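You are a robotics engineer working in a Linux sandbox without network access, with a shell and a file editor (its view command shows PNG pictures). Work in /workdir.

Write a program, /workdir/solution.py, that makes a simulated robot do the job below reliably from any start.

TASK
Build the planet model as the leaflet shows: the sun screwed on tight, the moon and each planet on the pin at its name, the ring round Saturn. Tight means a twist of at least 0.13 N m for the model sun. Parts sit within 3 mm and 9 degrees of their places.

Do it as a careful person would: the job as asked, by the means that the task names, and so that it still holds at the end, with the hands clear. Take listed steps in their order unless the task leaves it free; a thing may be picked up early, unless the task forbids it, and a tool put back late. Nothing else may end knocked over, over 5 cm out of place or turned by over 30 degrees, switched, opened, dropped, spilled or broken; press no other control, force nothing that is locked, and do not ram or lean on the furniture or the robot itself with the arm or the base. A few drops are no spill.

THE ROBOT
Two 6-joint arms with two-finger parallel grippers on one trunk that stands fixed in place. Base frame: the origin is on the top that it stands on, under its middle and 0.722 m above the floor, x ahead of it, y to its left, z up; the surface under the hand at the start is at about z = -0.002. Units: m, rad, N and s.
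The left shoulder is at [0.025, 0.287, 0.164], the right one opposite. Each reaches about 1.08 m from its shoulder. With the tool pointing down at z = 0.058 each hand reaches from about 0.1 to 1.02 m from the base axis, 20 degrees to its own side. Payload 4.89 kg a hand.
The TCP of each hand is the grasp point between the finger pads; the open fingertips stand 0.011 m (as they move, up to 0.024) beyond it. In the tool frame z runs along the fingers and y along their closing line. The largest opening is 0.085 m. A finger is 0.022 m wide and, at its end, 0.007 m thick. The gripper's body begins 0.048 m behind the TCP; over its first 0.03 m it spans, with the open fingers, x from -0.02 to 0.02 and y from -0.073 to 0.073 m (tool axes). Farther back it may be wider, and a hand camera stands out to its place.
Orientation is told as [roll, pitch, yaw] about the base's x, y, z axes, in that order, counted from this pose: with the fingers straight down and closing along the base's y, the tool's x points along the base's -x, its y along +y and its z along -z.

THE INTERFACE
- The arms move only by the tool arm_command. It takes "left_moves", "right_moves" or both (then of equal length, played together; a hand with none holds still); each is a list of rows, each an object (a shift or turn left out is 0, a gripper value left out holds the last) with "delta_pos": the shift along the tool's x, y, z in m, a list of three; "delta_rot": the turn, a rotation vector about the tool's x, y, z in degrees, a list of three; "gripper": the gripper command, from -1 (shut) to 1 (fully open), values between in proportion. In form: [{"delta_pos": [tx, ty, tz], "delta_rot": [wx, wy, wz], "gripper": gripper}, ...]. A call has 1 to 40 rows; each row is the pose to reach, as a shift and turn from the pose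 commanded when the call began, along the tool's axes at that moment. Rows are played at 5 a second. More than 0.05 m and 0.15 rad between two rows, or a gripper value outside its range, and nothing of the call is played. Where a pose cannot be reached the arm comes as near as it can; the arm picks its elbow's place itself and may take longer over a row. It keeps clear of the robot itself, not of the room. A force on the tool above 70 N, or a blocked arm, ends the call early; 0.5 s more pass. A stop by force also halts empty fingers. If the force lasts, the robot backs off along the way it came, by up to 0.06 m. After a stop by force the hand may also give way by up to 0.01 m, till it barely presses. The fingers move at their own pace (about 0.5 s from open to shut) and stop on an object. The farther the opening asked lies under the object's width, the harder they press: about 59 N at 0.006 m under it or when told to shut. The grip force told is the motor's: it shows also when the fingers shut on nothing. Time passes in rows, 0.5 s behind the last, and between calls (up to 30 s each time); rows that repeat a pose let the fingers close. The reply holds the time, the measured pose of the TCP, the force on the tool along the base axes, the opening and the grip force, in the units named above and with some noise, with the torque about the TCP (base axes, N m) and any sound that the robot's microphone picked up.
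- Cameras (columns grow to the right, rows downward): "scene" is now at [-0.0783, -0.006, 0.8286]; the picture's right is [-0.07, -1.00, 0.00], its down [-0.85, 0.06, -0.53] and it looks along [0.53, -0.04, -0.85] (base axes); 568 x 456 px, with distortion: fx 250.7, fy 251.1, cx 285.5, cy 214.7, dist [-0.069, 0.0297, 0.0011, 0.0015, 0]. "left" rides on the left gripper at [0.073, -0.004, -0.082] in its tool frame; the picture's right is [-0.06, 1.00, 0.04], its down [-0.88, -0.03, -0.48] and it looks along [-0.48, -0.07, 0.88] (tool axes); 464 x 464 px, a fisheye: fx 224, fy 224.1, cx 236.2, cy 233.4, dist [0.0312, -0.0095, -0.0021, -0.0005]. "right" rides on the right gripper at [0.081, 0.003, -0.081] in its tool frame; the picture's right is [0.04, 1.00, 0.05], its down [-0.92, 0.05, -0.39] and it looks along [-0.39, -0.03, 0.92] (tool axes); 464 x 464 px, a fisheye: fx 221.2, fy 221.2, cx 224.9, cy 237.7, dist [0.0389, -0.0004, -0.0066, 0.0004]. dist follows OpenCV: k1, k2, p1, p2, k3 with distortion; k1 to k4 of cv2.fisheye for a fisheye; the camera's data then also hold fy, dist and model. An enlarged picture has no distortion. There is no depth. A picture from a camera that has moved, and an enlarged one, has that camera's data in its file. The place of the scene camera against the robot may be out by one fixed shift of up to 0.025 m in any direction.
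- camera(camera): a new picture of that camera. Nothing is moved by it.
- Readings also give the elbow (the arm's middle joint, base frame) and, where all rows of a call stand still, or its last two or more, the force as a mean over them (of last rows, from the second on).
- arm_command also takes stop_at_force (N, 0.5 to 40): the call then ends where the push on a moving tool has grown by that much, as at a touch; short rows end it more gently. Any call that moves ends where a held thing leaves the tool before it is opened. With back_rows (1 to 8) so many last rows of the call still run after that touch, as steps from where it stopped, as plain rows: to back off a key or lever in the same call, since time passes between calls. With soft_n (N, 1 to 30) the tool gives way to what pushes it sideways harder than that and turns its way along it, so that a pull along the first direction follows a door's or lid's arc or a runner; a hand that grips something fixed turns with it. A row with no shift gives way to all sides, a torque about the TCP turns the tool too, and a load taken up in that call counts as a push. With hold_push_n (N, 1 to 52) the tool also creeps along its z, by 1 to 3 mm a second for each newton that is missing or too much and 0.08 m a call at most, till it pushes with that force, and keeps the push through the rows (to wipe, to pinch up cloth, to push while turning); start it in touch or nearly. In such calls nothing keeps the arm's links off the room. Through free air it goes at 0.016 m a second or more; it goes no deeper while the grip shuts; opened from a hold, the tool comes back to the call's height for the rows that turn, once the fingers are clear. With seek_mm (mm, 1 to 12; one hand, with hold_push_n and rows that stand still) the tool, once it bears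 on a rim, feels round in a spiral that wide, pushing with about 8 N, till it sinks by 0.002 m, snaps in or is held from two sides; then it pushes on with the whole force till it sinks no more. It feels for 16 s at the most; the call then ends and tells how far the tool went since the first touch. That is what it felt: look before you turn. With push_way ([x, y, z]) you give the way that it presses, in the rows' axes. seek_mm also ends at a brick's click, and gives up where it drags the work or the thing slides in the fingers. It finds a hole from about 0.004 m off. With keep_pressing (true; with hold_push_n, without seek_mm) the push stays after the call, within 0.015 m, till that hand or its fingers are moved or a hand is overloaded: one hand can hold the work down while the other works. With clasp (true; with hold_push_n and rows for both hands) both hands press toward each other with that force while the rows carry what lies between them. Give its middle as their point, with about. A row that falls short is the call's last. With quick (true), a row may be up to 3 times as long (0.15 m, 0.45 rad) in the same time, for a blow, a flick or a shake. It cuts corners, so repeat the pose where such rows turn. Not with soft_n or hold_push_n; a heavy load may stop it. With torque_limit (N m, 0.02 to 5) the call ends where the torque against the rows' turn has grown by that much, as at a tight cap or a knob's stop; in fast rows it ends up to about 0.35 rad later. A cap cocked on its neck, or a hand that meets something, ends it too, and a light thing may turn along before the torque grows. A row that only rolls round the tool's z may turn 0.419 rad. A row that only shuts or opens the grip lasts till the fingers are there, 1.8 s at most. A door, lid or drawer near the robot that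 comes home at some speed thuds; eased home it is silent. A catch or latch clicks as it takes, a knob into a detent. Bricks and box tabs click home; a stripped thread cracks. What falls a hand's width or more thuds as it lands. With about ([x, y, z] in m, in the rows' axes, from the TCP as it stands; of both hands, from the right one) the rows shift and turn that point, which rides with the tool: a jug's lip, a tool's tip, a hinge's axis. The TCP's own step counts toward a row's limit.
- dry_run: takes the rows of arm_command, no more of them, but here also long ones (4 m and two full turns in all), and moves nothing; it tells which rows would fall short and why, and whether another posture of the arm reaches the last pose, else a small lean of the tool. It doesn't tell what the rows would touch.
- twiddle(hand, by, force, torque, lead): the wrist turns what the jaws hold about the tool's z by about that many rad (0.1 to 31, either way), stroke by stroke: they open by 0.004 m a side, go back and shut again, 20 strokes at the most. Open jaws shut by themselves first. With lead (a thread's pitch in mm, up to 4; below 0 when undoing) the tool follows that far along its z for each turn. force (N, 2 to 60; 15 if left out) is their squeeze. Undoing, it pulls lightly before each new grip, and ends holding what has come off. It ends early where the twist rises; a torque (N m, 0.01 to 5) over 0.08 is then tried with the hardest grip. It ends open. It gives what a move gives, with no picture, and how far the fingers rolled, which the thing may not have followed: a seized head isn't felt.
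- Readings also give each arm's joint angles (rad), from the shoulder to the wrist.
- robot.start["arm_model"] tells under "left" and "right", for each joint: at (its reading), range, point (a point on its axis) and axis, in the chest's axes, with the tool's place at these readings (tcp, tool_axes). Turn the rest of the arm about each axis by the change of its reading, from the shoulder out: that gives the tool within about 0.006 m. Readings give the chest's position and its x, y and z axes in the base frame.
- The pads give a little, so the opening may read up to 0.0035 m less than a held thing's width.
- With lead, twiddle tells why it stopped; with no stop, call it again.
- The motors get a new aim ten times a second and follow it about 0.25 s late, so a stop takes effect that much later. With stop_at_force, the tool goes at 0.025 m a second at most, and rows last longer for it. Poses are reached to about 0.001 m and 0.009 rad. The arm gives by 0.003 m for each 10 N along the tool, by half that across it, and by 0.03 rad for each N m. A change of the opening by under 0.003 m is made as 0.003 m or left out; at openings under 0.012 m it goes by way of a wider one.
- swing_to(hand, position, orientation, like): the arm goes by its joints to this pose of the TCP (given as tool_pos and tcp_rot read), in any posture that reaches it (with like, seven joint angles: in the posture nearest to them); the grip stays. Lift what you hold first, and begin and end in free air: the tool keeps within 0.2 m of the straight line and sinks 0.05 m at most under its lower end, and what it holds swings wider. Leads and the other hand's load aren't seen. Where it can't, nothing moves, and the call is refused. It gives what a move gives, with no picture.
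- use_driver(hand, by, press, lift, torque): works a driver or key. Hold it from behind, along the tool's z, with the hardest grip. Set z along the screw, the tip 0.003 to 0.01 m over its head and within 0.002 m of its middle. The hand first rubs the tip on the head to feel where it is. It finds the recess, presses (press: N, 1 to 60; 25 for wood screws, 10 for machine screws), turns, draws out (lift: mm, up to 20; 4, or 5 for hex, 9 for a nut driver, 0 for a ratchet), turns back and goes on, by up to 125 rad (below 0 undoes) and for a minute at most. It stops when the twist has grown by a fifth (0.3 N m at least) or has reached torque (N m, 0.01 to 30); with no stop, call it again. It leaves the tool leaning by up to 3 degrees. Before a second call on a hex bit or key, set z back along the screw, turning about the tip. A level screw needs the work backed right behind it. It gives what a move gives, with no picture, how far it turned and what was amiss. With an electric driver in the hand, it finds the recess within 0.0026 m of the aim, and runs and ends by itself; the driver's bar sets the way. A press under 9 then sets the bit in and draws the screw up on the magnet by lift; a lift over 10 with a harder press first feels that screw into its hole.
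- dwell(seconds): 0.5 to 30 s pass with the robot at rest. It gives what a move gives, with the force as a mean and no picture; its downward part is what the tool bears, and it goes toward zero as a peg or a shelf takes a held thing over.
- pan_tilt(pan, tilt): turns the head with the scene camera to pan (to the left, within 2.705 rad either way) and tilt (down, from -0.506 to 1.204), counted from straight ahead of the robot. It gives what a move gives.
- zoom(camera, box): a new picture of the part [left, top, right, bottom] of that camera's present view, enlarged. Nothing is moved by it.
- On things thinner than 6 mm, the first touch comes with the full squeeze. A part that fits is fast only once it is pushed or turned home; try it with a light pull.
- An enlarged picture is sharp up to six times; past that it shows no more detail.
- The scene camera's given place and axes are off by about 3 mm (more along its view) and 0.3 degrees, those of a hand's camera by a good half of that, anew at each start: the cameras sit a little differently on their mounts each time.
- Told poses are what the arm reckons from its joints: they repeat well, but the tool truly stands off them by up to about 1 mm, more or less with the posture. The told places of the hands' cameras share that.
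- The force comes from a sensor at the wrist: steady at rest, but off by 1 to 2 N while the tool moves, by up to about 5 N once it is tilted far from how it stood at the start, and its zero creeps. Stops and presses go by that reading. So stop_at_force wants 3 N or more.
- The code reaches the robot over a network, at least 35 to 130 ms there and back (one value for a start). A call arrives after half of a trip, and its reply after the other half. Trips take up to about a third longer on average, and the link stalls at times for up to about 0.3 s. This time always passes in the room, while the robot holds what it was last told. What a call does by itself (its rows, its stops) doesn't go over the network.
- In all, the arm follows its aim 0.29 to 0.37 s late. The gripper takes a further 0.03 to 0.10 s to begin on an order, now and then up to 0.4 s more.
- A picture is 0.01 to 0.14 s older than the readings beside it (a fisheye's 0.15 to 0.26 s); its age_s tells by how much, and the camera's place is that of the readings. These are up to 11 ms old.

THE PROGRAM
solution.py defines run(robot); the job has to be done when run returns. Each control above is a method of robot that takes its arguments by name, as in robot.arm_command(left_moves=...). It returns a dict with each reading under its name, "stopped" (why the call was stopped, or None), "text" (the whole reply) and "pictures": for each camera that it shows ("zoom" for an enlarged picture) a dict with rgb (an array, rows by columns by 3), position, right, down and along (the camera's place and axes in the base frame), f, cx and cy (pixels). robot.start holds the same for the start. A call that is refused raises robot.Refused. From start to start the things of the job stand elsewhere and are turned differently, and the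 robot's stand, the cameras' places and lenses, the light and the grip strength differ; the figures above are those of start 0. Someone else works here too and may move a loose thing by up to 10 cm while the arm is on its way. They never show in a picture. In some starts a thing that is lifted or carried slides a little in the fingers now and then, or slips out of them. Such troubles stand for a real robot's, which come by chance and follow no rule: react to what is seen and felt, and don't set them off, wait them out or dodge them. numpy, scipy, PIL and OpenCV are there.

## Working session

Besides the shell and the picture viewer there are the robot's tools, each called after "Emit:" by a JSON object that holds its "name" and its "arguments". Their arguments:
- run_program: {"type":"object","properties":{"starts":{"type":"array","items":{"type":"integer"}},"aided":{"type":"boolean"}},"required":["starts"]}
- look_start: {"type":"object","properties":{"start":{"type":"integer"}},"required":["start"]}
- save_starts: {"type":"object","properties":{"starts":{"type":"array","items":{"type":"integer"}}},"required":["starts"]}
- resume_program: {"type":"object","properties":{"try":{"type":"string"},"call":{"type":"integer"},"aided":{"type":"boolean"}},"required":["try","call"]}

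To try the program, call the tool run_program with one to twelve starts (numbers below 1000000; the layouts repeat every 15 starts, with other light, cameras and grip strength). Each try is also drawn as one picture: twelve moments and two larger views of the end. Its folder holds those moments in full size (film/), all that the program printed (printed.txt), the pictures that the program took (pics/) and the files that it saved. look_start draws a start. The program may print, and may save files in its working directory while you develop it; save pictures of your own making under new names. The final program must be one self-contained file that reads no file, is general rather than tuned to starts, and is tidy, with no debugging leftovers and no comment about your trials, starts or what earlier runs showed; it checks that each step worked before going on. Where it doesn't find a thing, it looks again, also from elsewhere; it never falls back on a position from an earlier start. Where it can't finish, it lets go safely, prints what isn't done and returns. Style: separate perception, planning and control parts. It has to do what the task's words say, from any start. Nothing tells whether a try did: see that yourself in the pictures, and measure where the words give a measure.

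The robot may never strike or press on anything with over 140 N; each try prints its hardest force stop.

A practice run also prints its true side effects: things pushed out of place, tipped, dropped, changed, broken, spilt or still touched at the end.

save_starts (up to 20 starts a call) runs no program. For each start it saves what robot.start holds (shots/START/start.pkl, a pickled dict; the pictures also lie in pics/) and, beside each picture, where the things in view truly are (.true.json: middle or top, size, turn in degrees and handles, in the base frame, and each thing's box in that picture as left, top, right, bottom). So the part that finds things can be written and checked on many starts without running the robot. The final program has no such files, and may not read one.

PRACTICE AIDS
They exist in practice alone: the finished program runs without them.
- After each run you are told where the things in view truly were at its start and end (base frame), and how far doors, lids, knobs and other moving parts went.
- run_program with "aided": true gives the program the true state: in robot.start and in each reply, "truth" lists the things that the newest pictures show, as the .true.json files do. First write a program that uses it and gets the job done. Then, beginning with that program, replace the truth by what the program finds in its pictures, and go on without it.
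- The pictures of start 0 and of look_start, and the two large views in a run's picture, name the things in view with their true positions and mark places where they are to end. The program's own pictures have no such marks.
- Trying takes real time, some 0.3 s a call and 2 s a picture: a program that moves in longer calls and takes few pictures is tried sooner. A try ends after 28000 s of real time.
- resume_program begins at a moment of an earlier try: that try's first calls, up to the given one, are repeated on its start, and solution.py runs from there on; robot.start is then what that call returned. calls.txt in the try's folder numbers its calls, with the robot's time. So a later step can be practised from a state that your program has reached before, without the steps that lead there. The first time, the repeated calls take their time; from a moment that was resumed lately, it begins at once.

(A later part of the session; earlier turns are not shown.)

```bash
cd /workdir; cat src/g_plan.py src/h_control.py src/c_hand.py
```

```text
# ======================================================================================
# Planning
# ======================================================================================

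HOVER = 50 * MM     # from this far above, the hand looks before it goes down
UNSEATED = 18 * MM  # lifted this far, a part is clear of its pin or hole


class Reach:
    """What the left arm can reach, from the lengths of its links."""

    def __init__(self, readings):
        model = readings["arm_model"]["left"]
        joints, axes = np.array(model["point"]), np.array(model["axis"])
        self.shoulder = np.array(readings["chest position"]) + joints[0]
        self.sideways = (joints[0] - joints[5]) @ axes[1]
        self.wrist = (joints[6] - joints[5]) @ axes[5]
        self.tool = (joints[5] - model["tcp"]) @ axes[6]
        self.longest = sum(norm(np.cross(joints[end] - joints[start], axes[1]))
                           for start, end in ((1, 3), (3, 4))) - 8 * MM
        self.shortest = 0.17
        self.roll_limit = model["range"][6][1] - 0.12

    def outward(self, point):
        """The level direction in which the arm stretches when its wrist is over this point."""
        offset = (point - self.shoulder) * LEVEL
        return heading(bearing(offset) + np.arcsin(min(1.0, self.sideways / norm(offset))))

    def _posture(self, pose):
        """The distance from shoulder to wrist, and the wrist's roll."""
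        along = pose.axes[:, 2]
        wrist = pose.pos - self.tool * along
        outward = self.outward(wrist)
        across = np.cross(UP, outward)
        link = unit(np.cross(along, across))
        stretch = norm(wrist + self.sideways * across - self.wrist * link - self.shoulder)
        turned = pose.yaw - bearing(outward)
        return stretch, turned + wrap(bearing(-link @ pose.axes) - turned)

    def unwound(self, pose):
        """The same pose, with its yaw counted so that the wrist does not pass its stop."""
        roll = self._posture(pose)[1]
        return replace(pose, yaw=pose.yaw + wrap(roll) - roll)

    def allows(self, pose):
        stretch, roll = self._posture(pose)
        return self.shortest < stretch < self.longest and abs(wrap(roll)) < self.roll_limit

    def nearest(self, pose):
        """The pose, drawn in or pushed out as far as is needed to reach it."""
        for _ in range(4):
            stretch = self._posture(pose)[0]
            if self.shortest <= stretch <= self.longest:
                break
            missing = np.clip(stretch, self.shortest, self.longest) - stretch
            pose = pose.moved(1.1 * missing * self.outward(pose.pos))
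        return pose


@dataclass
class Scene:
    """Where the things of the job are."""
    base: Base
    board: Slab
    parts: list
    racks: dict = field(default_factory=dict)

    def move_base(self, base):
        """Take the base's new place, with all that is mounted on it."""
        for part in self.parts:
            if part.mounted:
                part.centre = base.to_room(self.base.to_slab(part.centre))
        self.base = base

    def under(self, part):
        """The parts on which this one is to be mounted."""
        return [other for other in self.parts[:self.parts.index(part)] if other.site == part.site]

    def seat(self, part):
        """Where the part's centre belongs."""
        bottom = self.base.site(part.site, POST_HEIGHT if part.site in POST_SITES else -HOLE_DEPTH)
        rise = sum(other.form.foot + other.form.shelf for other in self.under(part))
        return bottom + (rise + part.form.foot) * UP

    def at_seat(self, part):
        """Whether the part is on its pin or in its hole, if not yet home."""
        offset = part.centre - self.seat(part)
        return norm(offset * LEVEL) < 2.5 * MM and abs(offset[2]) < part.form.engagement

    def bulks(self, but=None):
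        """For each part whose place is known, the spheres that fill it."""
        return [part.bulk() for part in self.parts if part.centre is not None and part is not but]

    def obstacles(self, but=None, spot=None):
        """Spheres that fill the parts, racks and posts, but for a part and what stands at a spot."""
        posts = [spheres([self.base.site(name, height) for height in (7 * MM, 14 * MM, 22 * MM)],
                         SUN_POST_RADIUS if name == "sun" else 5 * MM) for name in POST_SITES]
        return np.vstack([bulk for bulk in (*posts, *self.racks.values(), *self.bulks(but))
                          if spot is None or norm(bulk[:, :2].mean(0) - spot[:2]) > 6 * MM])

    def ground(self, points, margin=0.0):
        """The height of the base, board or table under points, with edges moved out by a margin."""
        return np.select([self.base.beyond(points) < margin, self.board.beyond(points) < margin],
                         [self.base.centre[2], self.board.centre[2]],
                         self.board.centre[2] - self.base.scale * BOARD_HEIGHT)

    def floor(self, points):
        """The height below which the hand must not go.

        It rises round the board, as the leaflet does, but only behind a part that has rolled off.
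        """
        beyond = self.board.beyond(points)
        for part in self.parts:
            if part.centre is not None and part.centre[2] < self.board.centre[2] + part.form.radius:
                strayed = self.board.beyond(part.centre) + 0.6 * part.form.radius
                beyond = beyond - max(strayed, 0) * (norm((points - part.centre) * LEVEL) < 0.16)
        return self.ground(points, 6 * MM) + np.clip(1.9 * beyond, 0, 0.28)

    def open_spots(self, centre, span, step):
        """Spots of the ground that are clear of its steps and of all parts whose place is known."""
        spots = grid(centre, span, step)
        spots[:, 2] = self.ground(spots, 4 * MM)
        spots = spots[self.ground(spots, -4 * MM) == spots[:, 2]]
        for bulk in self.bulks():
            spots = spots[gaps(spheres(spots + 10 * MM * UP, 3 * MM), bulk).min(1) > 0]
        return spots

    def may_be(self, part):
        """Whether the part can be where it seems to be: above ground, and not where its like is."""
        likes = [other for other in self.parts if other.centre is not None
                 and other.site != part.site and 0.75 < other.form.radius / part.form.radius < 1.33]
        return (part.middle[2] > self.ground(part.middle) and all(
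            gaps(part.bulk(), other.bulk()).min() > -part.form.radius for other in likes))

    def nests(self):
        """The mouths of the empty holes for rods, in which a ball lies still at any tilt."""
        mouths = [self.base.site(name) for name in HOLE_SITES]
        mouths += [bulk[:, :3].mean(0) * LEVEL + (self.board.centre + rod.form.rack + rod.form.sunk)
                   * UP for rod, bulk in self.racks.items() if isinstance(rod.form, Rod)]
        taken = gaps(spheres(mouths, HOLE_RADIUS), np.vstack(self.bulks())).min(1) < 0
        return np.array(mouths)[~taken]

    def free_spot(self, part):
        """A place on the board near the base, with room all round for setting the part down."""
        spots = grid(self.base.centre, 0.25, 5 * MM)
        room = np.min([gaps(spheres(spots, 0), self.obstacles(part), LEVEL).min(1),
                       self.base.beyond(spots), -self.board.beyond(spots)], 0)
        spot = spots[np.argmax(np.minimum(room, 45 * MM) - 0.05 * norm(spots - self.base.centre))]
        return spot * LEVEL + self.board.centre * UP


def tilted(pos, yaw, tilt, roll=0.0):
    """A pose tipped about the closing line so as to lift the camera, and rolled across that."""
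    return Pose(pos, yaw, tilt * heading(yaw + np.pi / 2) + roll * heading(yaw))


@dataclass(frozen=True)
class Hold:
    """A part, with its centre and axis in the frame of the tool that holds it."""
    part: Part
    centre: np.ndarray
    axis: np.ndarray

    @classmethod
    def of(cls, pose, part):
        """The hold that closing the jaws gives; they bring the part to their middle."""
        return cls(part, pose.to_tool(part.centre) * (1, 0, 1), part.axis @ pose.axes)

    @cached_property
    def bulk(self):
        return self.part.form.bulk(self.centre, self.axis)

    def righted(self, yaw, centre, short=0.0):
        """The pose with the part's centre there and its axis upright, or by an angle short of it."""
        righting = turn_between(Pose(centre, yaw).axes @ self.axis, UP)
        lean = unit(righting) * max(0.0, norm(righting) - short)
        return Pose(centre, yaw, lean).placing(self.centre, centre)


class Planner:
    """Chooses poses and ways that the arm reaches and that keep the hand clear of everything."""
    JAW_GAP = 11 * MM       # by which the open jaws are wider than the part
    AMPLE = 7 * MM          # more clearance than this is hardly better
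    SCANT = 1 * MM          # less clearance than this will not do
    YAWS = np.radians(np.arange(0, 360, 7.5))
    TILTS = np.radians(np.arange(-45, 55, 3))
    ROLLS = np.radians(np.arange(-21, 22, 7))

    def __init__(self, reach, scene, lens):
        self.reach, self.scene, self.lens = reach, scene, lens
        self._hand = lru_cache(1)(lambda width: HandSweep(width, self.JAW_GAP, lens))

    def above(self, pose, rise=HOVER):
        return self.reach.nearest(pose.moved(rise * UP))

    def _ease(self, room):
        return min(room, self.AMPLE) + 0.03 * min(room, 3 * self.AMPLE)

    def _clearance(self, pose, hold, obstacles, wanted):
        """The ease that the hand and its load have on rising from this pose; 0 if below wanted."""
        def rooms():
            yield hand.distance(pose.to_tool(obstacles[:, :3])) - obstacles[:, 3]
            corners = pose.to_room(hand.corners)
            yield 2 * (corners[:, 2] - self.scene.floor(corners) + MM)
            yield np.float64([self.reach.allows(pose.moved(rise * UP)) for rise in (0, UNSEATED)])
            load = np.c_[pose.to_room(hold.bulk[:, :3]), hold.bulk[:, 3]]
            beside = gaps(load, obstacles, LEVEL).min(0) < 2 * self.SCANT
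            for rise in np.arange(12, 100, 12) * MM:
                local = self.above(pose, rise).to_tool(obstacles[:, :3])
                yield hand.distance(local) - obstacles[:, 3]
                if rise > UNSEATED:
                    yield gaps(hold.bulk, np.c_[local, obstacles[:, 3]])[:, ~beside]

        hand, ease = self._hand(hold.part.form.width), np.inf
        for room in rooms():
            ease = min(ease, self._ease(room.min()))
            if ease <= max(wanted, self.SCANT):
                return 0.0
        return ease

    def _grasps(self, part):
        """Poses in which the pads meet the part, with their drawbacks, the least first.

        A good grasp comes along the part's axis and has the part deep in the middle of the pads.
        """
        form = part.form
        grips = [(side * (PAD_WIDTH / 2 - depth), depth)
                 for depth in (6 * MM, min(4 * MM, form.foot)) for side in (-1, 0, 1)]
        grips = np.array([(0, 10 * MM), *grips])
        turns = np.array(list(product(bearing(part.axis) + self.YAWS, self.TILTS, self.ROLLS)))
        leans = Rotation.from_rotvec(turns[:, ::-1] * LEVEL)
        axis = (Rotation.from_rotvec(turns[:, :1] * UP) * leans).inv().apply(part.axis)
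        askew = 6 * slant(axis) + 3 * slant(axis) ** 2 + 0.5 * norm(turns[:, 1:]) + (turns[:, 1] < 0)
        if type(form) is not Ball:
            askew[abs(axis[:, 1]) > 0.07] = np.inf
        shallow = 0.15 * (10 - grips[:, 1] / MM) ** 2 + 0.2 * abs(grips[:, 0]) / MM
        drawbacks = (askew[:, None] + shallow) * MM
        for row, column in zip(*np.unravel_index(np.argsort(drawbacks, None), drawbacks.shape)):
            if np.isfinite(drawbacks[row, column]):
                aside, depth = grips[column]
                point = np.array([aside, 0, fingertip_reach(form.width) - depth])
                pose = tilted(part.centre, *turns[row]).placing(point, part.centre)
                if self.reach.allows(pose.moved(UNSEATED * UP)):
                    yield pose, drawbacks[row, column]
                else:
                    drawbacks[row] = np.inf

    def grasp(self, part):
        """The pose in which to close the fingers on the part, with the part in sight from above."""
        obstacles, merit, best = self.scene.obstacles(part, part.centre), -np.inf, None
        for pose, drawback in self._grasps(part):
            if self._ease(np.inf) - drawback < merit:
                break
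            ease = self._clearance(pose, Hold.of(pose, part), obstacles, merit + drawback)
            if ease:
                sight = np.linspace(part.centre, self.above(pose).to_room(self.lens), 40)[4:]
                if (norm(sight[:, None] - obstacles[:, :3]) > obstacles[:, 3] + 3 * MM).all():
                    merit, best = ease - drawback, pose
        if best is None:
            raise Trouble(f"the hand cannot get at {part.name}")
        return self.reach.unwound(best)

    def setting(self, hold, start, centre, short=0.0):
        """The pose with the held part's centre there and its axis upright, or short of that.

        None if the hand has no room for it.
        """
        obstacles, merit, best = self.scene.obstacles(hold.part, centre), -np.inf, None
        for yaw in start.yaw + self.YAWS:
            pose = self.reach.unwound(hold.righted(yaw, centre, short))
            drawback = 0.2 * MM * abs(pose.yaw - start.yaw)
            ease = norm(pose.lean) < 1 and self._clearance(pose, hold, obstacles, merit + drawback)
            if ease:
                merit, best = ease - drawback, pose
        return best

    def parking(self, hold, start, spots):
        """The pose in which to leave the held part at one of the spots, as upright as may be."""
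        shorts = np.radians(np.arange(0, 181, 10))
        for fall, short, spot in product(np.array([0, 3, 8]) * MM, shorts, spots):
            height = hold.part.form.height(turn((short, 0, 0)) @ UP)
            pose = self.setting(hold, start, spot + (height + fall) * UP, short)
            if pose:
                return pose
        raise Trouble(f"the hand has no room to set {hold.part.name} down")

    def headroom(self, pose, hand, hold=None):
        """How much higher than need be the hand and its load pass over what is below them."""
        points = pose.to_room(np.vstack(hand.blocks))
        obstacles = self.scene.obstacles(hold and hold.part)
        if hold:
            points = np.r_[points, pose.to_room(hold.bulk[:, :3]) - hold.bulk[:, 3:] * UP]
        near = norm(points[:, None, :2] - obstacles[:, :2]) < obstacles[:, 3] + 35 * MM
        tops = np.where(near, obstacles[:, 2] + obstacles[:, 3], -np.inf).max(1)
        return (points[:, 2] - np.maximum(tops, self.scene.floor(points))).min() - 12 * MM

    def way(self, start, goal, hand, hold):
        """Poses up from the start, over everything and down to the goal."""
        height = max(min(start.pos[2], goal.pos[2]),
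                     *(pose.pos[2] - self.headroom(pose, hand, hold)
                       for pose in start.steps_to(goal, 0.02)))
        over = [pose.moved(max(0.0, height - pose.pos[2]) * UP) for pose in (start, goal)]
        poses = (start.steps_to(over[0], 0.02) + over[0].steps_to(over[1], 0.02 if hold else 0.035)
                 + over[1].steps_to(goal, 0.02))
        return [self.reach.nearest(pose) for pose in poses]


# ======================================================================================
# Control
# ======================================================================================

class Arm:
    """Moves one arm and keeps its newest readings."""

    def __init__(self, robot, side):
        self.robot, self.side, self.readings = robot, side, robot.start

    def _read(self, name):
        return np.array(self.readings[f"{self.side}_{name}"])

    @property
    def pose(self):
        axes = Rotation.from_euler("xyz", self._read("tcp_rot")).as_matrix() @ FINGERS_DOWN
        joints = self._read("joint angles")
        return Pose.of(self._read("tool_pos"), axes, yaw_near=joints[6] - joints[0])

    @property
    def opening(self):
        return float(self._read("gripper_width"))

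    @property
    def force(self):
        return self._read("contact_force")

    @property
    def twist(self):
        """The torque against a clockwise turn, as seen from above."""
        return self._read("ft_torque")[2]

    def _play(self, rows, **options):
        try:
            self.readings = self.robot.arm_command(**{f"{self.side}_moves": rows}, **options)
        except self.robot.Refused as refusal:
            raise Trouble(f"a move was refused: {refusal}") from refusal
        return self.readings["stopped"]

    def follow(self, poses, **options):
        """Go through the poses; returns why the arm stopped early, if it did."""
        for first in range(0, len(poses), 40):
            start = self.pose
            rows = [{"delta_pos": start.to_tool(pose.pos).tolist(),
                     "delta_rot": np.degrees(rotation_vector(start.axes.T @ pose.axes)).tolist()}
                    for pose in poses[first:first + 40]]
            if self._play(rows, **options):
                break
        return self.readings["stopped"]

    def go(self, *goals, stride=0.04, **options):
        """Go straight from goal to goal; returns why the arm stopped early, if it did."""
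        legs = zip([self.pose, *goals], goals)
        return self.follow([pose for start, goal in legs for pose in start.steps_to(goal, stride)],
                           **options)

    def settle(self, goal):
        """Close the last small gap to a goal."""
        for _ in range(3):
            if norm((self.pose.pos - goal.pos) * (1, 1, 0.5)) > 0.7 * MM:
                self.go(goal, stride=5 * MM)

    def press_down(self, force, seconds, **options):
        """Push straight down with that force; options may have the tool feel round for a hole."""
        return self._play([{}] * int(5 * seconds), hold_push_n=force,
                          push_way=(-UP @ self.pose.axes).tolist(), **options)

    def set_opening(self, opening):
        self._play([{"gripper": float(np.clip(2 * opening / FULL_OPENING - 1, -1, 1))}])

    def rest(self, seconds=0.5):
        self.readings = self.robot.dwell(seconds=seconds)


class Eye:
    """Takes enlarged pictures with the camera of one hand."""

    def __init__(self, robot, arm):
        self.robot, self.arm = robot, arm
        self.fisheye = robot.camera(camera=arm.side)["pictures"][arm.side]
        lens = Lens.of(self.fisheye)
        self.place = arm.pose.to_tool(lens.pos)
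        self.axes = arm.pose.axes.T @ lens.axes
        self.mount_error = np.zeros(6)

    def covers(self, pose, target):
        """Whether the target is well within the picture when the hand has this pose."""
        return slant(unit(pose.to_tool(target) - self.place) @ self.axes) < 0.5

    def _box_round(self, target, radius):
        """The part of the fisheye picture that shows a sphere."""
        local = (self.arm.pose.to_tool(target) - self.place) @ self.axes
        rim = Contour.circle(local, radius, unit(local), 16).points
        rim[:, 2] = np.maximum(rim[:, 2], 0.4 * norm(rim))
        data = self.fisheye
        matrix = np.array([[data["f"], 0, data["cx"]], [0, data["fy"], data["cy"]], [0, 0, 1]])
        pixels = cv2.fisheye.distortPoints((rim[:, :2] / rim[:, 2:])[None], matrix,
                                           np.array(data["dist"], float))[0]
        pixels = np.clip(pixels, 0, data["rgb"].shape[1::-1])
        return [*pixels.min(0).tolist(), *pixels.max(0).tolist()]

    def look(self, target, radius, hiding=(), base=None):
        """A view of a sphere round the target; some bulks and the base may be in the way."""
        self.arm.rest()
        try:
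            reply = self.robot.zoom(camera=self.arm.side, box=self._box_round(target, radius))
        except self.robot.Refused as refusal:
            raise Trouble(f"a picture was refused: {refusal}") from refusal
        picture = reply["pictures"]["zoom"]
        return View(picture["rgb"], Lens.of(picture).remounted(self.mount_error), self.arm.pose,
                    HandShape(self.arm.opening, self.place),
                    [sphere for bulk in hiding for sphere in bulk
                     if norm(sphere[:3] - target) > sphere[3]], base)


class Rig:
    """The working arm with its camera, what it holds, and what is known of the scene."""
    PARKED = Pose(np.array([0.2, -0.18, 0.48]), 0.0)
    WATCHING = tilted(np.array([0.36, -0.06, 0.4]), 0.7, -1.0)
    CLEAR_HEIGHT = 0.36

    def __init__(self, robot):
        self.arm, self.idle_arm = Arm(robot, "left"), Arm(robot, "right")
        self.eye, self.idle_eye = Eye(robot, self.arm), Eye(robot, self.idle_arm)
        self.reach = Reach(robot.start)
        self.scene = self.planner = self.hold = None

    @property
    def hand(self):
        return HandShape(self.arm.opening, self.eye.place)

    def raise_arms(self):
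        for arm in (self.idle_arm, self.arm):
            arm.go(arm.pose.moved(max(0.0, self.CLEAR_HEIGHT - arm.pose.pos[2]) * UP))
        self.idle_arm.go(self.PARKED)

    def travel(self, goal):
        """Go to a pose through free air."""
        if self.planner:
            stopped = self.arm.follow(self.planner.way(self.arm.pose, goal, self.hand, self.hold))
        else:
            stopped = self.arm.go(goal)
        if stopped or norm(self.arm.pose.pos - goal.pos) > 8 * MM:
            raise Trouble(f"the arm did not get to its goal ({stopped})")


# ======================================================================================
# The hand
# ======================================================================================

FULL_OPENING = 85 * MM
PAD_WIDTH = 22 * MM


def fingertip_reach(opening):
    """How far the fingertips stand beyond the TCP; they swing out as the jaws close."""
    link, spread = 57.5 * MM, 37 * MM - (FULL_OPENING - opening) / 2
    return np.sqrt(link ** 2 - spread ** 2) - 33 * MM


class HandShape:
    """The gripper and its camera at one opening, as convex prisms along the tool's x."""

    def __init__(self, opening, lens):
        self.opening = opening
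        pad, tip = opening / 2 / MM, fingertip_reach(opening) / MM
        knuckle_y = np.interp(pad, [0, 10, 25, 42.5], [60, 64, 68, 70])
        knuckle_z = np.interp(pad, [0, 10, 25, 42.5], [-64, -69, -77, -88])
        finger = [(pad, tip), (pad + 7.5, tip), (pad + 14, tip - 5), (pad + 14, tip - 38),
                  (pad, tip - 38)]
        inner_link = [(pad, tip - 42), (pad + 7, tip - 37), (pad + 14, tip - 42), (20, -82),
                      (6, -80)]
        outer_link = [(pad + 7, tip - 35), (pad + 16, tip - 36), (pad + 32, tip - 47),
                      (knuckle_y, knuckle_z + 3), (knuckle_y, knuckle_z - 7), (30, -90)]
        prisms = [(-width, width, np.array(outline) * (side, 1)) for side in (-1, 1)
                  for width, outline in ((11, finger), (19.5, inner_link), (14.5, outer_link))]
        x, y, z = lens / MM
        boxes = [(-20, 20, -22, 22, -90, -50),
                 (-20, 20, -43, 43, -250, -74),
                 (-31, 31, -31, 31, -250, -86),
                 (-39, 39, -22, 22, -250, -86),
                 (-55, 55, -55, 55, -300, -190),
                 (-55, -30, -19, 19, -122, -80),
                 (x - 17, x + 24, y - 18, y + 18, z - 36, z + 4),
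                 (30, x, y - 9, y + 9, z - 45, z - 5)]
        prisms += [(x0, x1, np.array([(y0, z0), (y1, z0), (y1, z1), (y0, z1)]))
                   for x0, x1, y0, y1, z0, z1 in boxes]
        self.prisms = [(x0 * MM, x1 * MM, cv2.convexHull(np.float32(outline))[:, 0] * MM)
                       for x0, x1, outline in prisms]
        self.blocks = [np.array([(x, *corner) for x in (x0, x1) for corner in outline])
                       for x0, x1, outline in self.prisms]
        self.in_sight = [np.maximum(corners, (-1, -1, -0.1)) for corners in self.blocks[:8]]


class HandSweep:
    """The space that the hand takes up while its jaws open from a width by a gap."""
    CELL = 2 * MM
    LOW, HIGH = np.array([-84, -100, -200]) * MM, np.array([134, 100, 54]) * MM

    def __init__(self, width, gap, lens):
        shapes = [HandShape(opening, lens) for opening in (width, width + gap)]
        self.prisms = shapes[0].prisms + shapes[1].prisms
        self.corners = np.unique(np.vstack(shapes[0].blocks + shapes[1].blocks), axis=0)

    @cached_property
    def _distances(self):
        x, y, z = (np.float32(np.arange(low, high + MM, self.CELL))
                   for low, high in zip(self.LOW, self.HIGH))
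        section = np.stack(np.meshgrid(y, z, indexing="ij"), -1)
        nearest = np.float32(np.inf)
        for x0, x1, outline in self.prisms:
            sides = np.roll(outline, -1, 0) - outline
            offsets = section[..., None, :] - outline
            share = np.clip((offsets * sides).sum(-1) / (sides * sides).sum(-1), 0, 1)
            outside = (sides[:, 0] * offsets[..., 1] < sides[:, 1] * offsets[..., 0]).any(-1)
            across = outside * norm(offsets - share[..., None] * sides).min(-1)
            along = x - np.clip(x, x0, x1)
            nearest = np.minimum(nearest, across ** 2 + along[:, None, None] ** 2)
        return np.sqrt(nearest)

    def distance(self, points):
        """How far points, given in the tool's frame, are from the hand."""
        within = np.clip(points, self.LOW, self.HIGH)
        cells = (within - self.LOW) / self.CELL
        return np.hypot(map_coordinates(self._distances, cells.T, order=1, mode="nearest"),
                        norm(points - within))
```

```bash
cd /workdir; cat src/f_parts.py src/d_view.py; cat dev/ed.py dev/dv.py dev/sum.sh mk.sh
```

```text
# ======================================================================================
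# Perception: the parts
# ======================================================================================

CONVINCING = 0.55   # the least merit of a sighting


@dataclass(frozen=True)
class Sighting:
    centre: np.ndarray
    axis: np.ndarray
    merit: float


@dataclass(frozen=True)
class Play:
    """How far a fit may shift a part along three axes, and swing it about them."""
    shift: tuple
    swing: tuple
    axes: np.ndarray = field(default_factory=lambda: np.eye(3))


def best_of(sightings):
    """The most convincing of some sightings, or None."""
    good = [seen for seen in sightings if seen and seen.merit > CONVINCING]
    return max(good, key=lambda seen: seen.merit, default=None)


def colour_mismatch(views, part, centres, axis):
    """How unlike the part's hue the views are at these places; about 1 is as much as may be."""
    wanted = tones(part.colour)[1:]
    along = unit(wanted)
    leeway = np.array([0.17, 0.17]) + norm(wanted) * np.array([0.7, 0.2])
    total, count = np.zeros(len(centres)), np.zeros(len(centres))
    for view in views:
        seen = view.shows(centres, view.lens.project(centres))
        face = part.form.face(centres[seen], axis, view.lens.pos)
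        off = lookup(view.tones, view.lens.project(face))[..., 1:] - wanted
        off = np.stack([off @ along, off @ (along[::-1] * (1, -1))], -1)
        total[seen] += np.median(norm(off / leeway), -1)
        count += seen
    return np.where(count > 0, total / np.maximum(count, 1), np.inf)


def edge_match(views, form, centres, axis, step):
    """How well edges run along the form's contour at these places, up to 1."""
    total, count = np.zeros(len(centres)), 6
    for view in views:
        contour = form.contour(centres, axis, view.lens.pos, 18)
        pixels, normals = view.lens.trace(contour)
        shown = contour.shown & view.shows(contour.points, pixels)
        if shown.any():
            blur = 0.5 * step / np.median(view.lens.grain(contour.points[shown]))
            across, down = np.moveaxis(normals, -1, 0)
            doubled = np.stack([across * across - down * down, 2 * across * down], -1)
            total += ((lookup(view.edge_field(blur), pixels) * doubled).sum(-1) * shown).sum(-1)
            count = count + shown.sum(-1)
    return total / count


def likely_places(views, part, centres, axis, step):
    """The few of these places at which the views look most like the part, with their scores."""
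    scores = np.full(len(centres), -np.inf)
    for batch in np.array_split(np.arange(len(centres)), len(centres) // 2000 + 1):
        mismatch = colour_mismatch(views, part, centres[batch], axis)
        batch, mismatch = batch[mismatch < 1.4], mismatch[mismatch < 1.4]
        scores[batch] = edge_match(views, part.form, centres[batch], axis, step) - 0.15 * mismatch
    places = []
    while len(places) < 4 and np.isfinite(scores).any():
        places.append(Sighting(centres[scores.argmax()], axis, scores.max()))
        scores[norm(centres - places[-1].centre) < 3 * step] = -np.inf
    return places


def measure(views, part, guess, step, play):
    """Fit the part to the edges round a guess that is good to about a step."""
    def placed(values):
        return guess.centre + play.axes @ values[:3], turn(play.axes @ values[3:6]) @ guess.axis

    def model(values, view):
        return view.lens, part.form.scaled(values[6]).contour(*placed(values), view.lens.pos, 48)

    fit = fit_edges(views, model, [*np.zeros(6), 1], [*play.shift, *play.swing, 0.006],
                    [1.3 * step + 0.5 * MM, step, 0.7 * MM, 0.6 * MM])
    centre, axis = placed(fit.values)
    mismatch = colour_mismatch(views, part, centre[None], axis)[0]
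    merit = fit.support * fit.count / (fit.count + 4) - 0.4 * max(0.0, mismatch - 0.7)
    return Sighting(centre, axis, merit)


def find_part(views, part, trials, step, play):
    """The best sighting of the part, or None if there is no good one.

    trials are pairs of centres, a step apart, and an axis.
    """
    guesses = [guess for centres, axis in trials
               for guess in likely_places(views, part, centres, axis, step)]
    guesses.sort(key=lambda guess: -guess.merit)
    return best_of(measure(views, part, guess, step, play) for guess in guesses[:5])


def find_near(views, part, span, rise):
    """The part within span of where it is thought to be, at a height that is good to a rise."""
    return find_part(views, part, [(grid(part.centre, span, MM), part.axis)], MM,
                     Play((3 * MM, 3 * MM, rise), (0.01, 0.01, 0.01)))


def find_racked(views, part, spots):
    """The part standing upright in a rack at one of these spots."""
    return find_part(views, part, [(spots + (part.form.rack + part.form.foot) * UP, UP)], 2 * MM,
                     Play((6 * MM, 6 * MM, 0.3 * MM), (0.01, 0.01, 0.01)))


def find_fallen(views, part, spots):
    """Roughly, the part lying in any way at one of these spots."""
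    form = part.form.plain()
    trials = ((spots + form.height(axis) * UP - form.waist * axis * LEVEL, axis)
              for axis in form.resting_axes())
    return find_part(views, replace(part, form=form), trials, 3 * MM,
                     Play((6 * MM, 6 * MM, 1.5 * MM), (0.1, 0.1, 0.1)))


def find_underside(view, ball):
    """The ball's axis from the dark hole in its flat, or None if that does not face the camera."""
    def darkness(axes):
        points = (form.face(ball.centre, axes, view.lens.pos), ball.centre - form.foot * axes)
        wood, hole = (lookup(view.tones, view.lens.project(spots))[..., 0] for spots in points)
        return np.percentile(wood, 25, axis=-1) - hole

    disc, mouth = (9 * MM, 5 * MM) if ball.screwed else (5.1 * MM, 3.3 * MM)
    form = Underside(disc, np.sqrt(ball.form.radius ** 2 - disc ** 2), 0, mouth)
    axes = directions(int(4 * np.pi * (form.foot / MM) ** 2))
    axes = axes[(axes @ unit(ball.centre - view.lens.pos) > 0.25) & (darkness(axes) > 0.25)]
    seen = find_part([view], replace(ball, form=form, colour=WOOD),
                     [(ball.centre[None], axis) for axis in axes], MM,
                     Play((0.2 * MM,) * 3, (0.1,) * 3))
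    return seen if seen and darkness(seen.axis) > 0.3 else None


def find_lie(views, part):
    """How the part lies, from close views from all round; None if it is not there.

    A plain ball whose hole shows in none of the views is taken to stand upright.
    """
    form = part.form.plain()
    offsets = np.array(list(product((-3, 0, 3), repeat=3))) * MM
    axes = {Ball: [UP], Ring: directions(600)[:300], Rod: directions(900)}[type(form)]
    trials = [(part.middle - form.waist * axis + offsets, axis) for axis in axes]
    seen = find_part(views, replace(part, form=form), trials, 3 * MM,
                     Play((3 * MM,) * 3, (0.15,) * 3))
    if not seen or seen.merit < CONVINCING + 0.1:
        return None
    if isinstance(part.form, FlangedBall):
        seen = find_part(views, part, [(seen.centre[None], axis) for axis in directions(2000)],
                         1.2 * MM, Play((0.3 * MM,) * 3, (0.1,) * 3))
    if seen and isinstance(form, Ball):
        ball = replace(part, centre=seen.centre)
        seen = best_of(find_underside(view, ball) for view in views) or seen
    return replace(seen, axis=UP) if seen and slant(seen.axis) < 0.07 else seen


def find_shown(view, ball):
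    """The axis of a ball that the other hand holds up to the camera, or None."""
    ball = replace(ball, form=ball.form.plain())
    centres = ball.centre + np.array(list(product(range(-6, 7, 2), repeat=3))) * MM
    sightings = [measure([view], ball, guess, 2 * MM, Play((2 * MM,) * 3, (0,) * 3))
                 for guess in likely_places([view], ball, centres, UP, 2 * MM)]
    seen = max(sightings, key=lambda seen: seen.merit, default=None)
    return seen and find_underside(view, replace(ball, centre=seen.centre))


def find_held(view, part):
    """The part between the pads, where it may have slid or swung since it was gripped.

    A slide along the line of sight does not show.
    """
    jaws, sight = view.pose.axes[:, 1], unit(part.centre - view.lens.pos)
    across = unit(np.cross(jaws, sight))
    part = replace(part, form=part.form.bared())
    sway = 0.0 if isinstance(part.form, Ball) else 0.03
    play = Play((2 * MM, 0.15 * MM, 0), (0, sway, 0), np.c_[across, jaws, sight])
    centres = part.centre + np.arange(-8, 9)[:, None] * MM * across
    swings = np.radians(np.arange(-24, 25, 3)) if sway else [0.0]
    slid = find_part([view], part, [(centres, turn(swing * jaws) @ part.axis) for swing in swings],
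                     MM, play)
    kept = measure([view], part, part, MM, play)
    if slid and slid.merit > max(kept.merit + 0.15, 0.75):
        return slid
    return best_of([kept])


# ======================================================================================
# Perception: pictures, and fitting shapes to their edges
# ======================================================================================

@dataclass(frozen=True)
class Lens:
    """A pinhole camera; its axes are the picture's right, its down and the way it looks."""
    pos: np.ndarray
    axes: np.ndarray
    focus: float
    middle: np.ndarray

    @classmethod
    def of(cls, picture):
        axes = np.array([picture["right"], picture["down"], picture["along"]]).T
        return cls(np.array(picture["position"]), Rotation.from_matrix(axes).as_matrix(),
                   picture["f"], np.array([picture["cx"], picture["cy"]]))

    def remounted(self, error):
        """The camera after a small shift and turn in its own axes."""
        return replace(self, pos=self.pos + self.axes @ error[:3], axes=self.axes @ turn(error[3:]))

    def project(self, points):
        local = (points - self.pos) @ self.axes
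        return self.middle + self.focus * local[..., :2] / np.maximum(local[..., 2:], MM)

    def grain(self, points):
        """The length that one pixel spans at these points."""
        return np.maximum((points - self.pos) @ self.axes[:, 2], MM) / self.focus

    def trace(self, contour):
        """The contour's pixels and its normals in the picture."""
        pixels = self.project(contour.points)
        along = unit(self.project(contour.points + 0.1 * MM * contour.tangents) - pixels)
        return pixels, along[..., ::-1] * (1, -1)


TONE_MIX = np.float32([[0.2, 0.2, 0.2], [1, -1, 0], [0, -1, 1]]).T
DARK_LEVEL = 8


def tones(rgb):
    """Colours as brightness and two hues, on a log scale, so that shade changes only the first."""
    return np.log(np.float32(rgb) + DARK_LEVEL) @ TONE_MIX


def lookup(image, pixels):
    """The image's values at the nearest pixels."""
    columns = np.clip(pixels[..., 0] + 0.5, 0, image.shape[1] - 1).astype(int)
    rows = np.clip(pixels[..., 1] + 0.5, 0, image.shape[0] - 1).astype(int)
    return image[rows, columns]


def resample(image, pixels):
    return cv2.remap(image, np.float32(pixels), None, cv2.INTER_LINEAR)


class View:
    """A picture of the hand's camera, and what the hand, some spheres and the base hide in it."""

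    def __init__(self, rgb, lens, pose, hand, hiding, base):
        self.lens, self.pose, self.hand, self.base = lens, pose, hand, base
        self.colours = cv2.GaussianBlur(np.float32(rgb), (0, 0), 0.8)
        self.tones = tones(self.colours)
        self._edge_fields = {}
        self.by_hand = np.zeros(rgb.shape[:2], np.uint8)
        margin = int(4 * MM / lens.grain(pose.pos)) + 1
        for corners in hand.in_sight:
            hull = cv2.convexHull(np.int32(lens.project(pose.to_room(corners))))
            cv2.fillConvexPoly(self.by_hand, hull, 1)
            cv2.polylines(self.by_hand, [hull], True, 1, margin)
        self.free_range = np.full(rgb.shape[:2], np.inf, np.float32)
        for sphere in sorted(hiding, key=lambda sphere: -norm(sphere[:3] - lens.pos)):
            if (sphere[:3] - lens.pos) @ lens.axes[:, 2] > 2 * sphere[3]:
                outline = Contour.sphere(sphere[:3], sphere[3] + MM, lens.pos, 20).points
                cv2.fillConvexPoly(self.free_range, np.int32(lens.project(outline)),
                                   norm(sphere[:3] - lens.pos))

    def shows(self, points, pixels):
        local = self.pose.to_tool(points)
        between_pads = (norm(local) < 45 * MM) & (abs(local[..., 1]) < self.hand.opening / 2 - MM)
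        inside = (pixels > 4).all(-1) & (pixels < np.array(self.by_hand.shape[::-1]) - 5).all(-1)
        if self.base:
            inside &= ~self.base.hides(points, self.lens.pos)
        return (inside & (between_pads | (lookup(self.by_hand, pixels) == 0))
                & (norm(points - self.lens.pos) < lookup(self.free_range, pixels)))

    def edge_field(self, blur):
        """For each pixel, the doubled direction of the edge there, up to 1 long if it is clear."""
        blur = max(1, round(blur))
        if blur not in self._edge_fields:
            dy, dx = np.gradient(cv2.GaussianBlur(self.tones, (0, 0), blur), axis=(0, 1))
            doubled = np.stack([(dx * dx - dy * dy).sum(-1), (2 * dx * dy).sum(-1)], -1)
            power = (dx * dx + dy * dy).sum(-1, keepdims=True)
            self._edge_fields[blur] = doubled / (power + (0.035 / blur) ** 2)
        return self._edge_fields[blur]

    def snap(self, contour, pixels, normals, reach):
        """How far along each normal the clearest edge within reach lies; nan if there is none."""
        grain = self.lens.grain(contour.points)
        limit = np.maximum(reach / grain, 2.0)
        span = np.median(limit) * 1.3 + 6
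        steps = np.arange(-span, span, 0.5)
        colours = resample(self.colours, pixels[:, None] + steps[:, None] * normals[:, None])
        profiles = colours / (colours.mean(1, keepdims=True) + DARK_LEVEL) @ TONE_MIX
        strength = norm(gaussian_filter1d(profiles, 1.5, axis=1, order=1))
        if contour.drawn.any():
            stroke = max(1.5, 0.8 * MM / np.median(grain))
            slope = gaussian_filter1d(profiles[contour.drawn, :, 0], stroke, axis=1, order=1)
            strength[contour.drawn] = -3 * stroke * np.gradient(slope, axis=1)
        before, peak, after = strength[:, :-2], strength[:, 1:-1], strength[:, 2:]
        away = np.abs(steps[1:-1]) / limit[:, None]
        merit = peak * (1 - 0.6 * away) * ((peak > before) & (peak >= after) & (away <= 1))
        best = np.arange(len(pixels)), merit.argmax(1)
        before, peak, after = before[best], peak[best], after[best]
        shift = steps[1:-1][best[1]] + 0.25 * (after - before) / (2 * peak - before - after + 1e-9)
        return np.where(merit[best] > 0.008, shift, np.nan)


@dataclass(frozen=True)
class Fit:
    values: np.ndarray
    support: float      # share of the contour in sight that lies on edges
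    count: int          # number of contour points in sight


def fit_edges(views, model, guess, spread, reaches):
    """Adjust a model's values till its contours lie on the edges in the views.

    model(values, view) gives a lens and a contour; spread tells how far each value may stray from
    the guess; reaches are the ever smaller distances within which edges are sought.
    """
    def pixels_at(values, view, shown):
        lens, contour = model(values, view)
        return lens.project(contour.points[shown])

    guess, spread = np.asarray(guess, float), np.asarray(spread, float)
    strayed = np.zeros(len(guess))
    for reach in reaches:
        values, shifts, slopes, grains = guess + spread * strayed, [], [], []
        for view in views:
            lens, contour = model(values, view)
            shown = contour.shown & view.shows(contour.points, lens.project(contour.points))
            if shown.sum() < 5:
                continue
            contour = Contour(*(array[shown] for array in astuple(contour)))
            pixels, normals = lens.trace(contour)
            grain = lens.grain(contour.points)
            grains.append(grain)
            shifts.append(grain * view.snap(contour, pixels, normals, reach))
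            moves = [pixels_at(values + nudge, view, shown) - pixels
                     for nudge in np.diag(spread / 100)]
            slopes.append(100 * (grain * (moves * normals).sum(-1)).T)
        if not shifts:
            return Fit(values, 0.0, 0)
        shifts, slopes = np.nan_to_num(np.concatenate(shifts), nan=1.0), np.concatenate(slopes)
        step, noise = np.zeros(len(guess)), max(reach / 4, 0.2 * MM)
        for softness in (4, 2, 1, 1, 1):
            misses = (shifts - slopes @ step) / (softness * noise)
            weighted = slopes.T / (1 + misses ** 2) ** 1.5 / (2 * noise) ** 2
            step = np.linalg.solve(weighted @ slopes + np.eye(len(guess)),
                                   weighted @ shifts - strayed)
        strayed = strayed + step
    hits = np.abs(shifts - slopes @ step) < 0.3 * MM + 0.8 * np.concatenate(grains)
    return Fit(guess + spread * strayed, hits.mean(), len(hits))


def sub(f,a,b):
    f='/workdir/'+f;s=open(f).read()
    if s.count(a)!=1: return print('FAILED sub',f,repr(a[:70]),s.count(a))
    open(f,'w').write(s.replace(a,b))
def between(f,a,z,b):
    "replace from a up to (not including) z; z=None: to the end"
    f='/workdir/'+f;s=open(f).read()
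    if s.count(a)!=1 or (z and z not in s[s.index(a)+1:]):
        open('/tmp/failed_%d.txt'%len(b),'w').write(b);return print('FAILED between',f,repr(a[:70]),s.count(a),'/tmp/failed_%d.txt'%len(b))
    i=s.index(a); j=len(s) if z is None else s.index(z,i+1); open(f,'w').write(s[:i]+b+s[j:])
import glob,pickle,sys,json,time
sys.path.insert(0,'/workdir/dev')
from ut import lay,get,tile,load
for f in sorted(glob.glob('/workdir/src/[a-h]_*.py')): exec(compile(open(f).read(),f,'exec'))
np.set_printoptions(precision=4,suppress=True,linewidth=200)
def mkview(r,err=None):
    rgb,l,p,o,pl=r[:5];rgb=rgb if rgb.ndim==3 else cv2.imdecode(rgb,1);L=Lens(*l)
    v=View(rgb,L if err is None else L.remounted(err),Pose(*p),HandShape(o,pl),r[6] if len(r)>6 else (),globals().get('base'));v.rgb=rgb;return v
def draw(v,cons,lens=None,mask=True):
    im=v.rgb.copy();lens=lens or v.lens
    if mask:
        cs,_=cv2.findContours(v.by_hand|np.uint8(v.free_range<9),cv2.RETR_LIST,cv2.CHAIN_APPROX_SIMPLE);cv2.drawContours(im,cs,-1,(255,0,255),1)
    for c in cons:
        px=lens.project(c.points)
        for q in px[c.shown&v.shows(c.points,px)]: cv2.circle(im,tuple((q*16).astype(int)),16,(255,0,0),-1,cv2.LINE_AA,4)
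    return im
def loadrun(r):
    d=pickle.load(open(glob.glob(f'/workdir/runs/{r}/data.pkl')[0],'rb'))
    class L:
        def __getitem__(s,i): return mkview(d['raw'][i]) if not isinstance(i,slice) else [mkview(r) for r in d['raw'][i]]
    return d,L()
# condensed log of the troubled parts
for r in "$@"; do echo "== $r"; grep -E "FAULT|SLID|^ {0,2}TROUBLE|find_lie|find_shown.*Seen|find_fallen|parking|> search|thud" runs/$r/log.txt | grep -v "SLID model saturn.* [23][0-9]\.[0-9]\] 0 ->" | sed -E 's/\(v[v0-9,]*\)//; s/^ *//; s/#([0-9]+) .*(heard.*)/#\1 \2/; s/Hold\(//; s/Pose\([^)]*\) ->/->/' | cut -c1-150; done
cd /workdir; cat src/[a-z]_*.py dev/trace.py $1 > solution.py; python3 -m py_compile solution.py
```

```bash
cd /workdir; sh dev/sum.sh 022_start31 | head -60; grep -n "FAULT Mercury" runs/022_start31/log.txt; tail -12 runs/022_start31/log.txt | cut -c1-220
```

```text
== 022_start31
SLID model sun [1.7, 0.2, 10.5] 0 -> [1.8, -0.1, 9.9] 26
FAULT sun
> search sun
= find_fallen  sun .. -> Seen([603.2, -131.8, 24.5],[0.0, 0.0, 1.0],0.97) (0.8s)
= find_lie  sun -> Seen([603.2, -131.4, 24.8],[0.0, 0.0, 1.0],0.97) (0.4s)
SLID model sun [0.4, -0.4, 10.5] 34 -> [0.6, -0.2, 11.0] 37
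= find_shown v23 sun -> Seen([471.3, 29.3, 424.5],[0.003, 0.594, 0.804],0.88) (0.5s)
SLID model sun [0.6, -0.2, 11.0] 37 -> [0.7, -0.2, 10.5] 12
= find_shown v24 sun -> Seen([466.7, 26.3, 423.8],[0.181, 0.133, 0.974],0.89) (0.4s)
SLID model sun [0.7, -0.2, 10.5] 12 -> [0.7, -0.2, 10.7] 69
= find_shown v25 sun -> Seen([467.5, 27.2, 425.0],[0.922, 0.166, 0.349],0.71) (0.5s)
SLID model sun [0.7, -0.2, 10.7] 69 -> [0.7, -0.8, 10.8] 80
= find_shown v26 sun -> Seen([469.5, 27.6, 425.0],[0.736, 0.658, 0.156],0.60) (0.5s)
SLID model sun [0.7, -0.8, 10.8] 80 -> [0.4, -0.0, 10.4] 1
SLID model mercury [0.3, 0.2, 15.3] 0 -> [-0.0, -0.6, 15.0] 46
FAULT Mercury
> search Mercury
= find_fallen  Mercury .. -> None (0.6s)
= find_fallen  Mercury .. -> None (0.6s)
= find_fallen  Mercury .. -> None (0.4s)
= find_fallen  Mercury .. -> None (0.4s)
= find_fallen  Mercury .. -> None (0.4s)
= find_fallen  Mercury .. -> None (0.4s)
= find_fallen  Mercury .. -> None (0.6s)
= find_fallen  Mercury .. -> None (0.5s)
= find_fallen  Mercury .. -> None (0.4s)
= find_fallen  Mercury .. -> None (0.4s)
= find_fallen  Mercury .. -> None (0.4s)
= find_fallen () Mercury .. -> None (0.0s)
= find_fallen () Mercury .. -> None (0.0s)
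= find_fallen  Mercury .. -> None (0.5s)
= find_fallen  Mercury .. -> None (0.4s)
= find_fallen () Mercury .. -> None (0.0s)
TROUBLE Mercury is nowhere to be seen
TROUBLE a move was refused: row 1 steps farther than a row can; nothing moved
262:FAULT Mercury
    #322 715.4 arm_c 9 [-30.1, -81.9, 293.9] F [0.9, -0.4, 0.0] w 85.1 T 0.02 left hand out of reach, approached as far as the arm can: row 2 (row 2: the arm would meet the robot's body; short by 0.034 m and 0.017 rad)
    #323 716.5 arm_c 23 [-30.1, -81.9, 293.9] F [1.1, -0.2, 0.4] w 85.1 T 0.02 left hand out of reach, approached as far as the arm can: row 2 (row 2: the arm would meet the robot's body; short by 0.011 m and 0.122 rad)
    = find_racked () Mercury .. -> None (0.0s)
    = find_fallen () Mercury .. -> None (0.0s)
    = find_near () Mercury 0.004 0.004 -> None (0.0s)
    = find_near () Mercury 0.004 0.004 -> None (0.0s)
    TROUBLE Mercury is nowhere to be seen
  TROUBLE Mercury is nowhere to be seen
> grip Venus
  = grasp  Venus -> Pose([629.1, -309.3, 31.4],1.57,6) (0.4s)
  #324 719.7 arm_c 40 [121.6, -133.9, 294.2] F [0.3, 0.0, 0.5] w 85.1 T -0.02 left hand out of reach, approached as far as the arm can: row 10 (row 10: the arm would meet the other arm; short by 0.005 m and 0.035 rad)
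  TROUBLE a move was refused: row 1 steps farther than a row can; nothing moved
```

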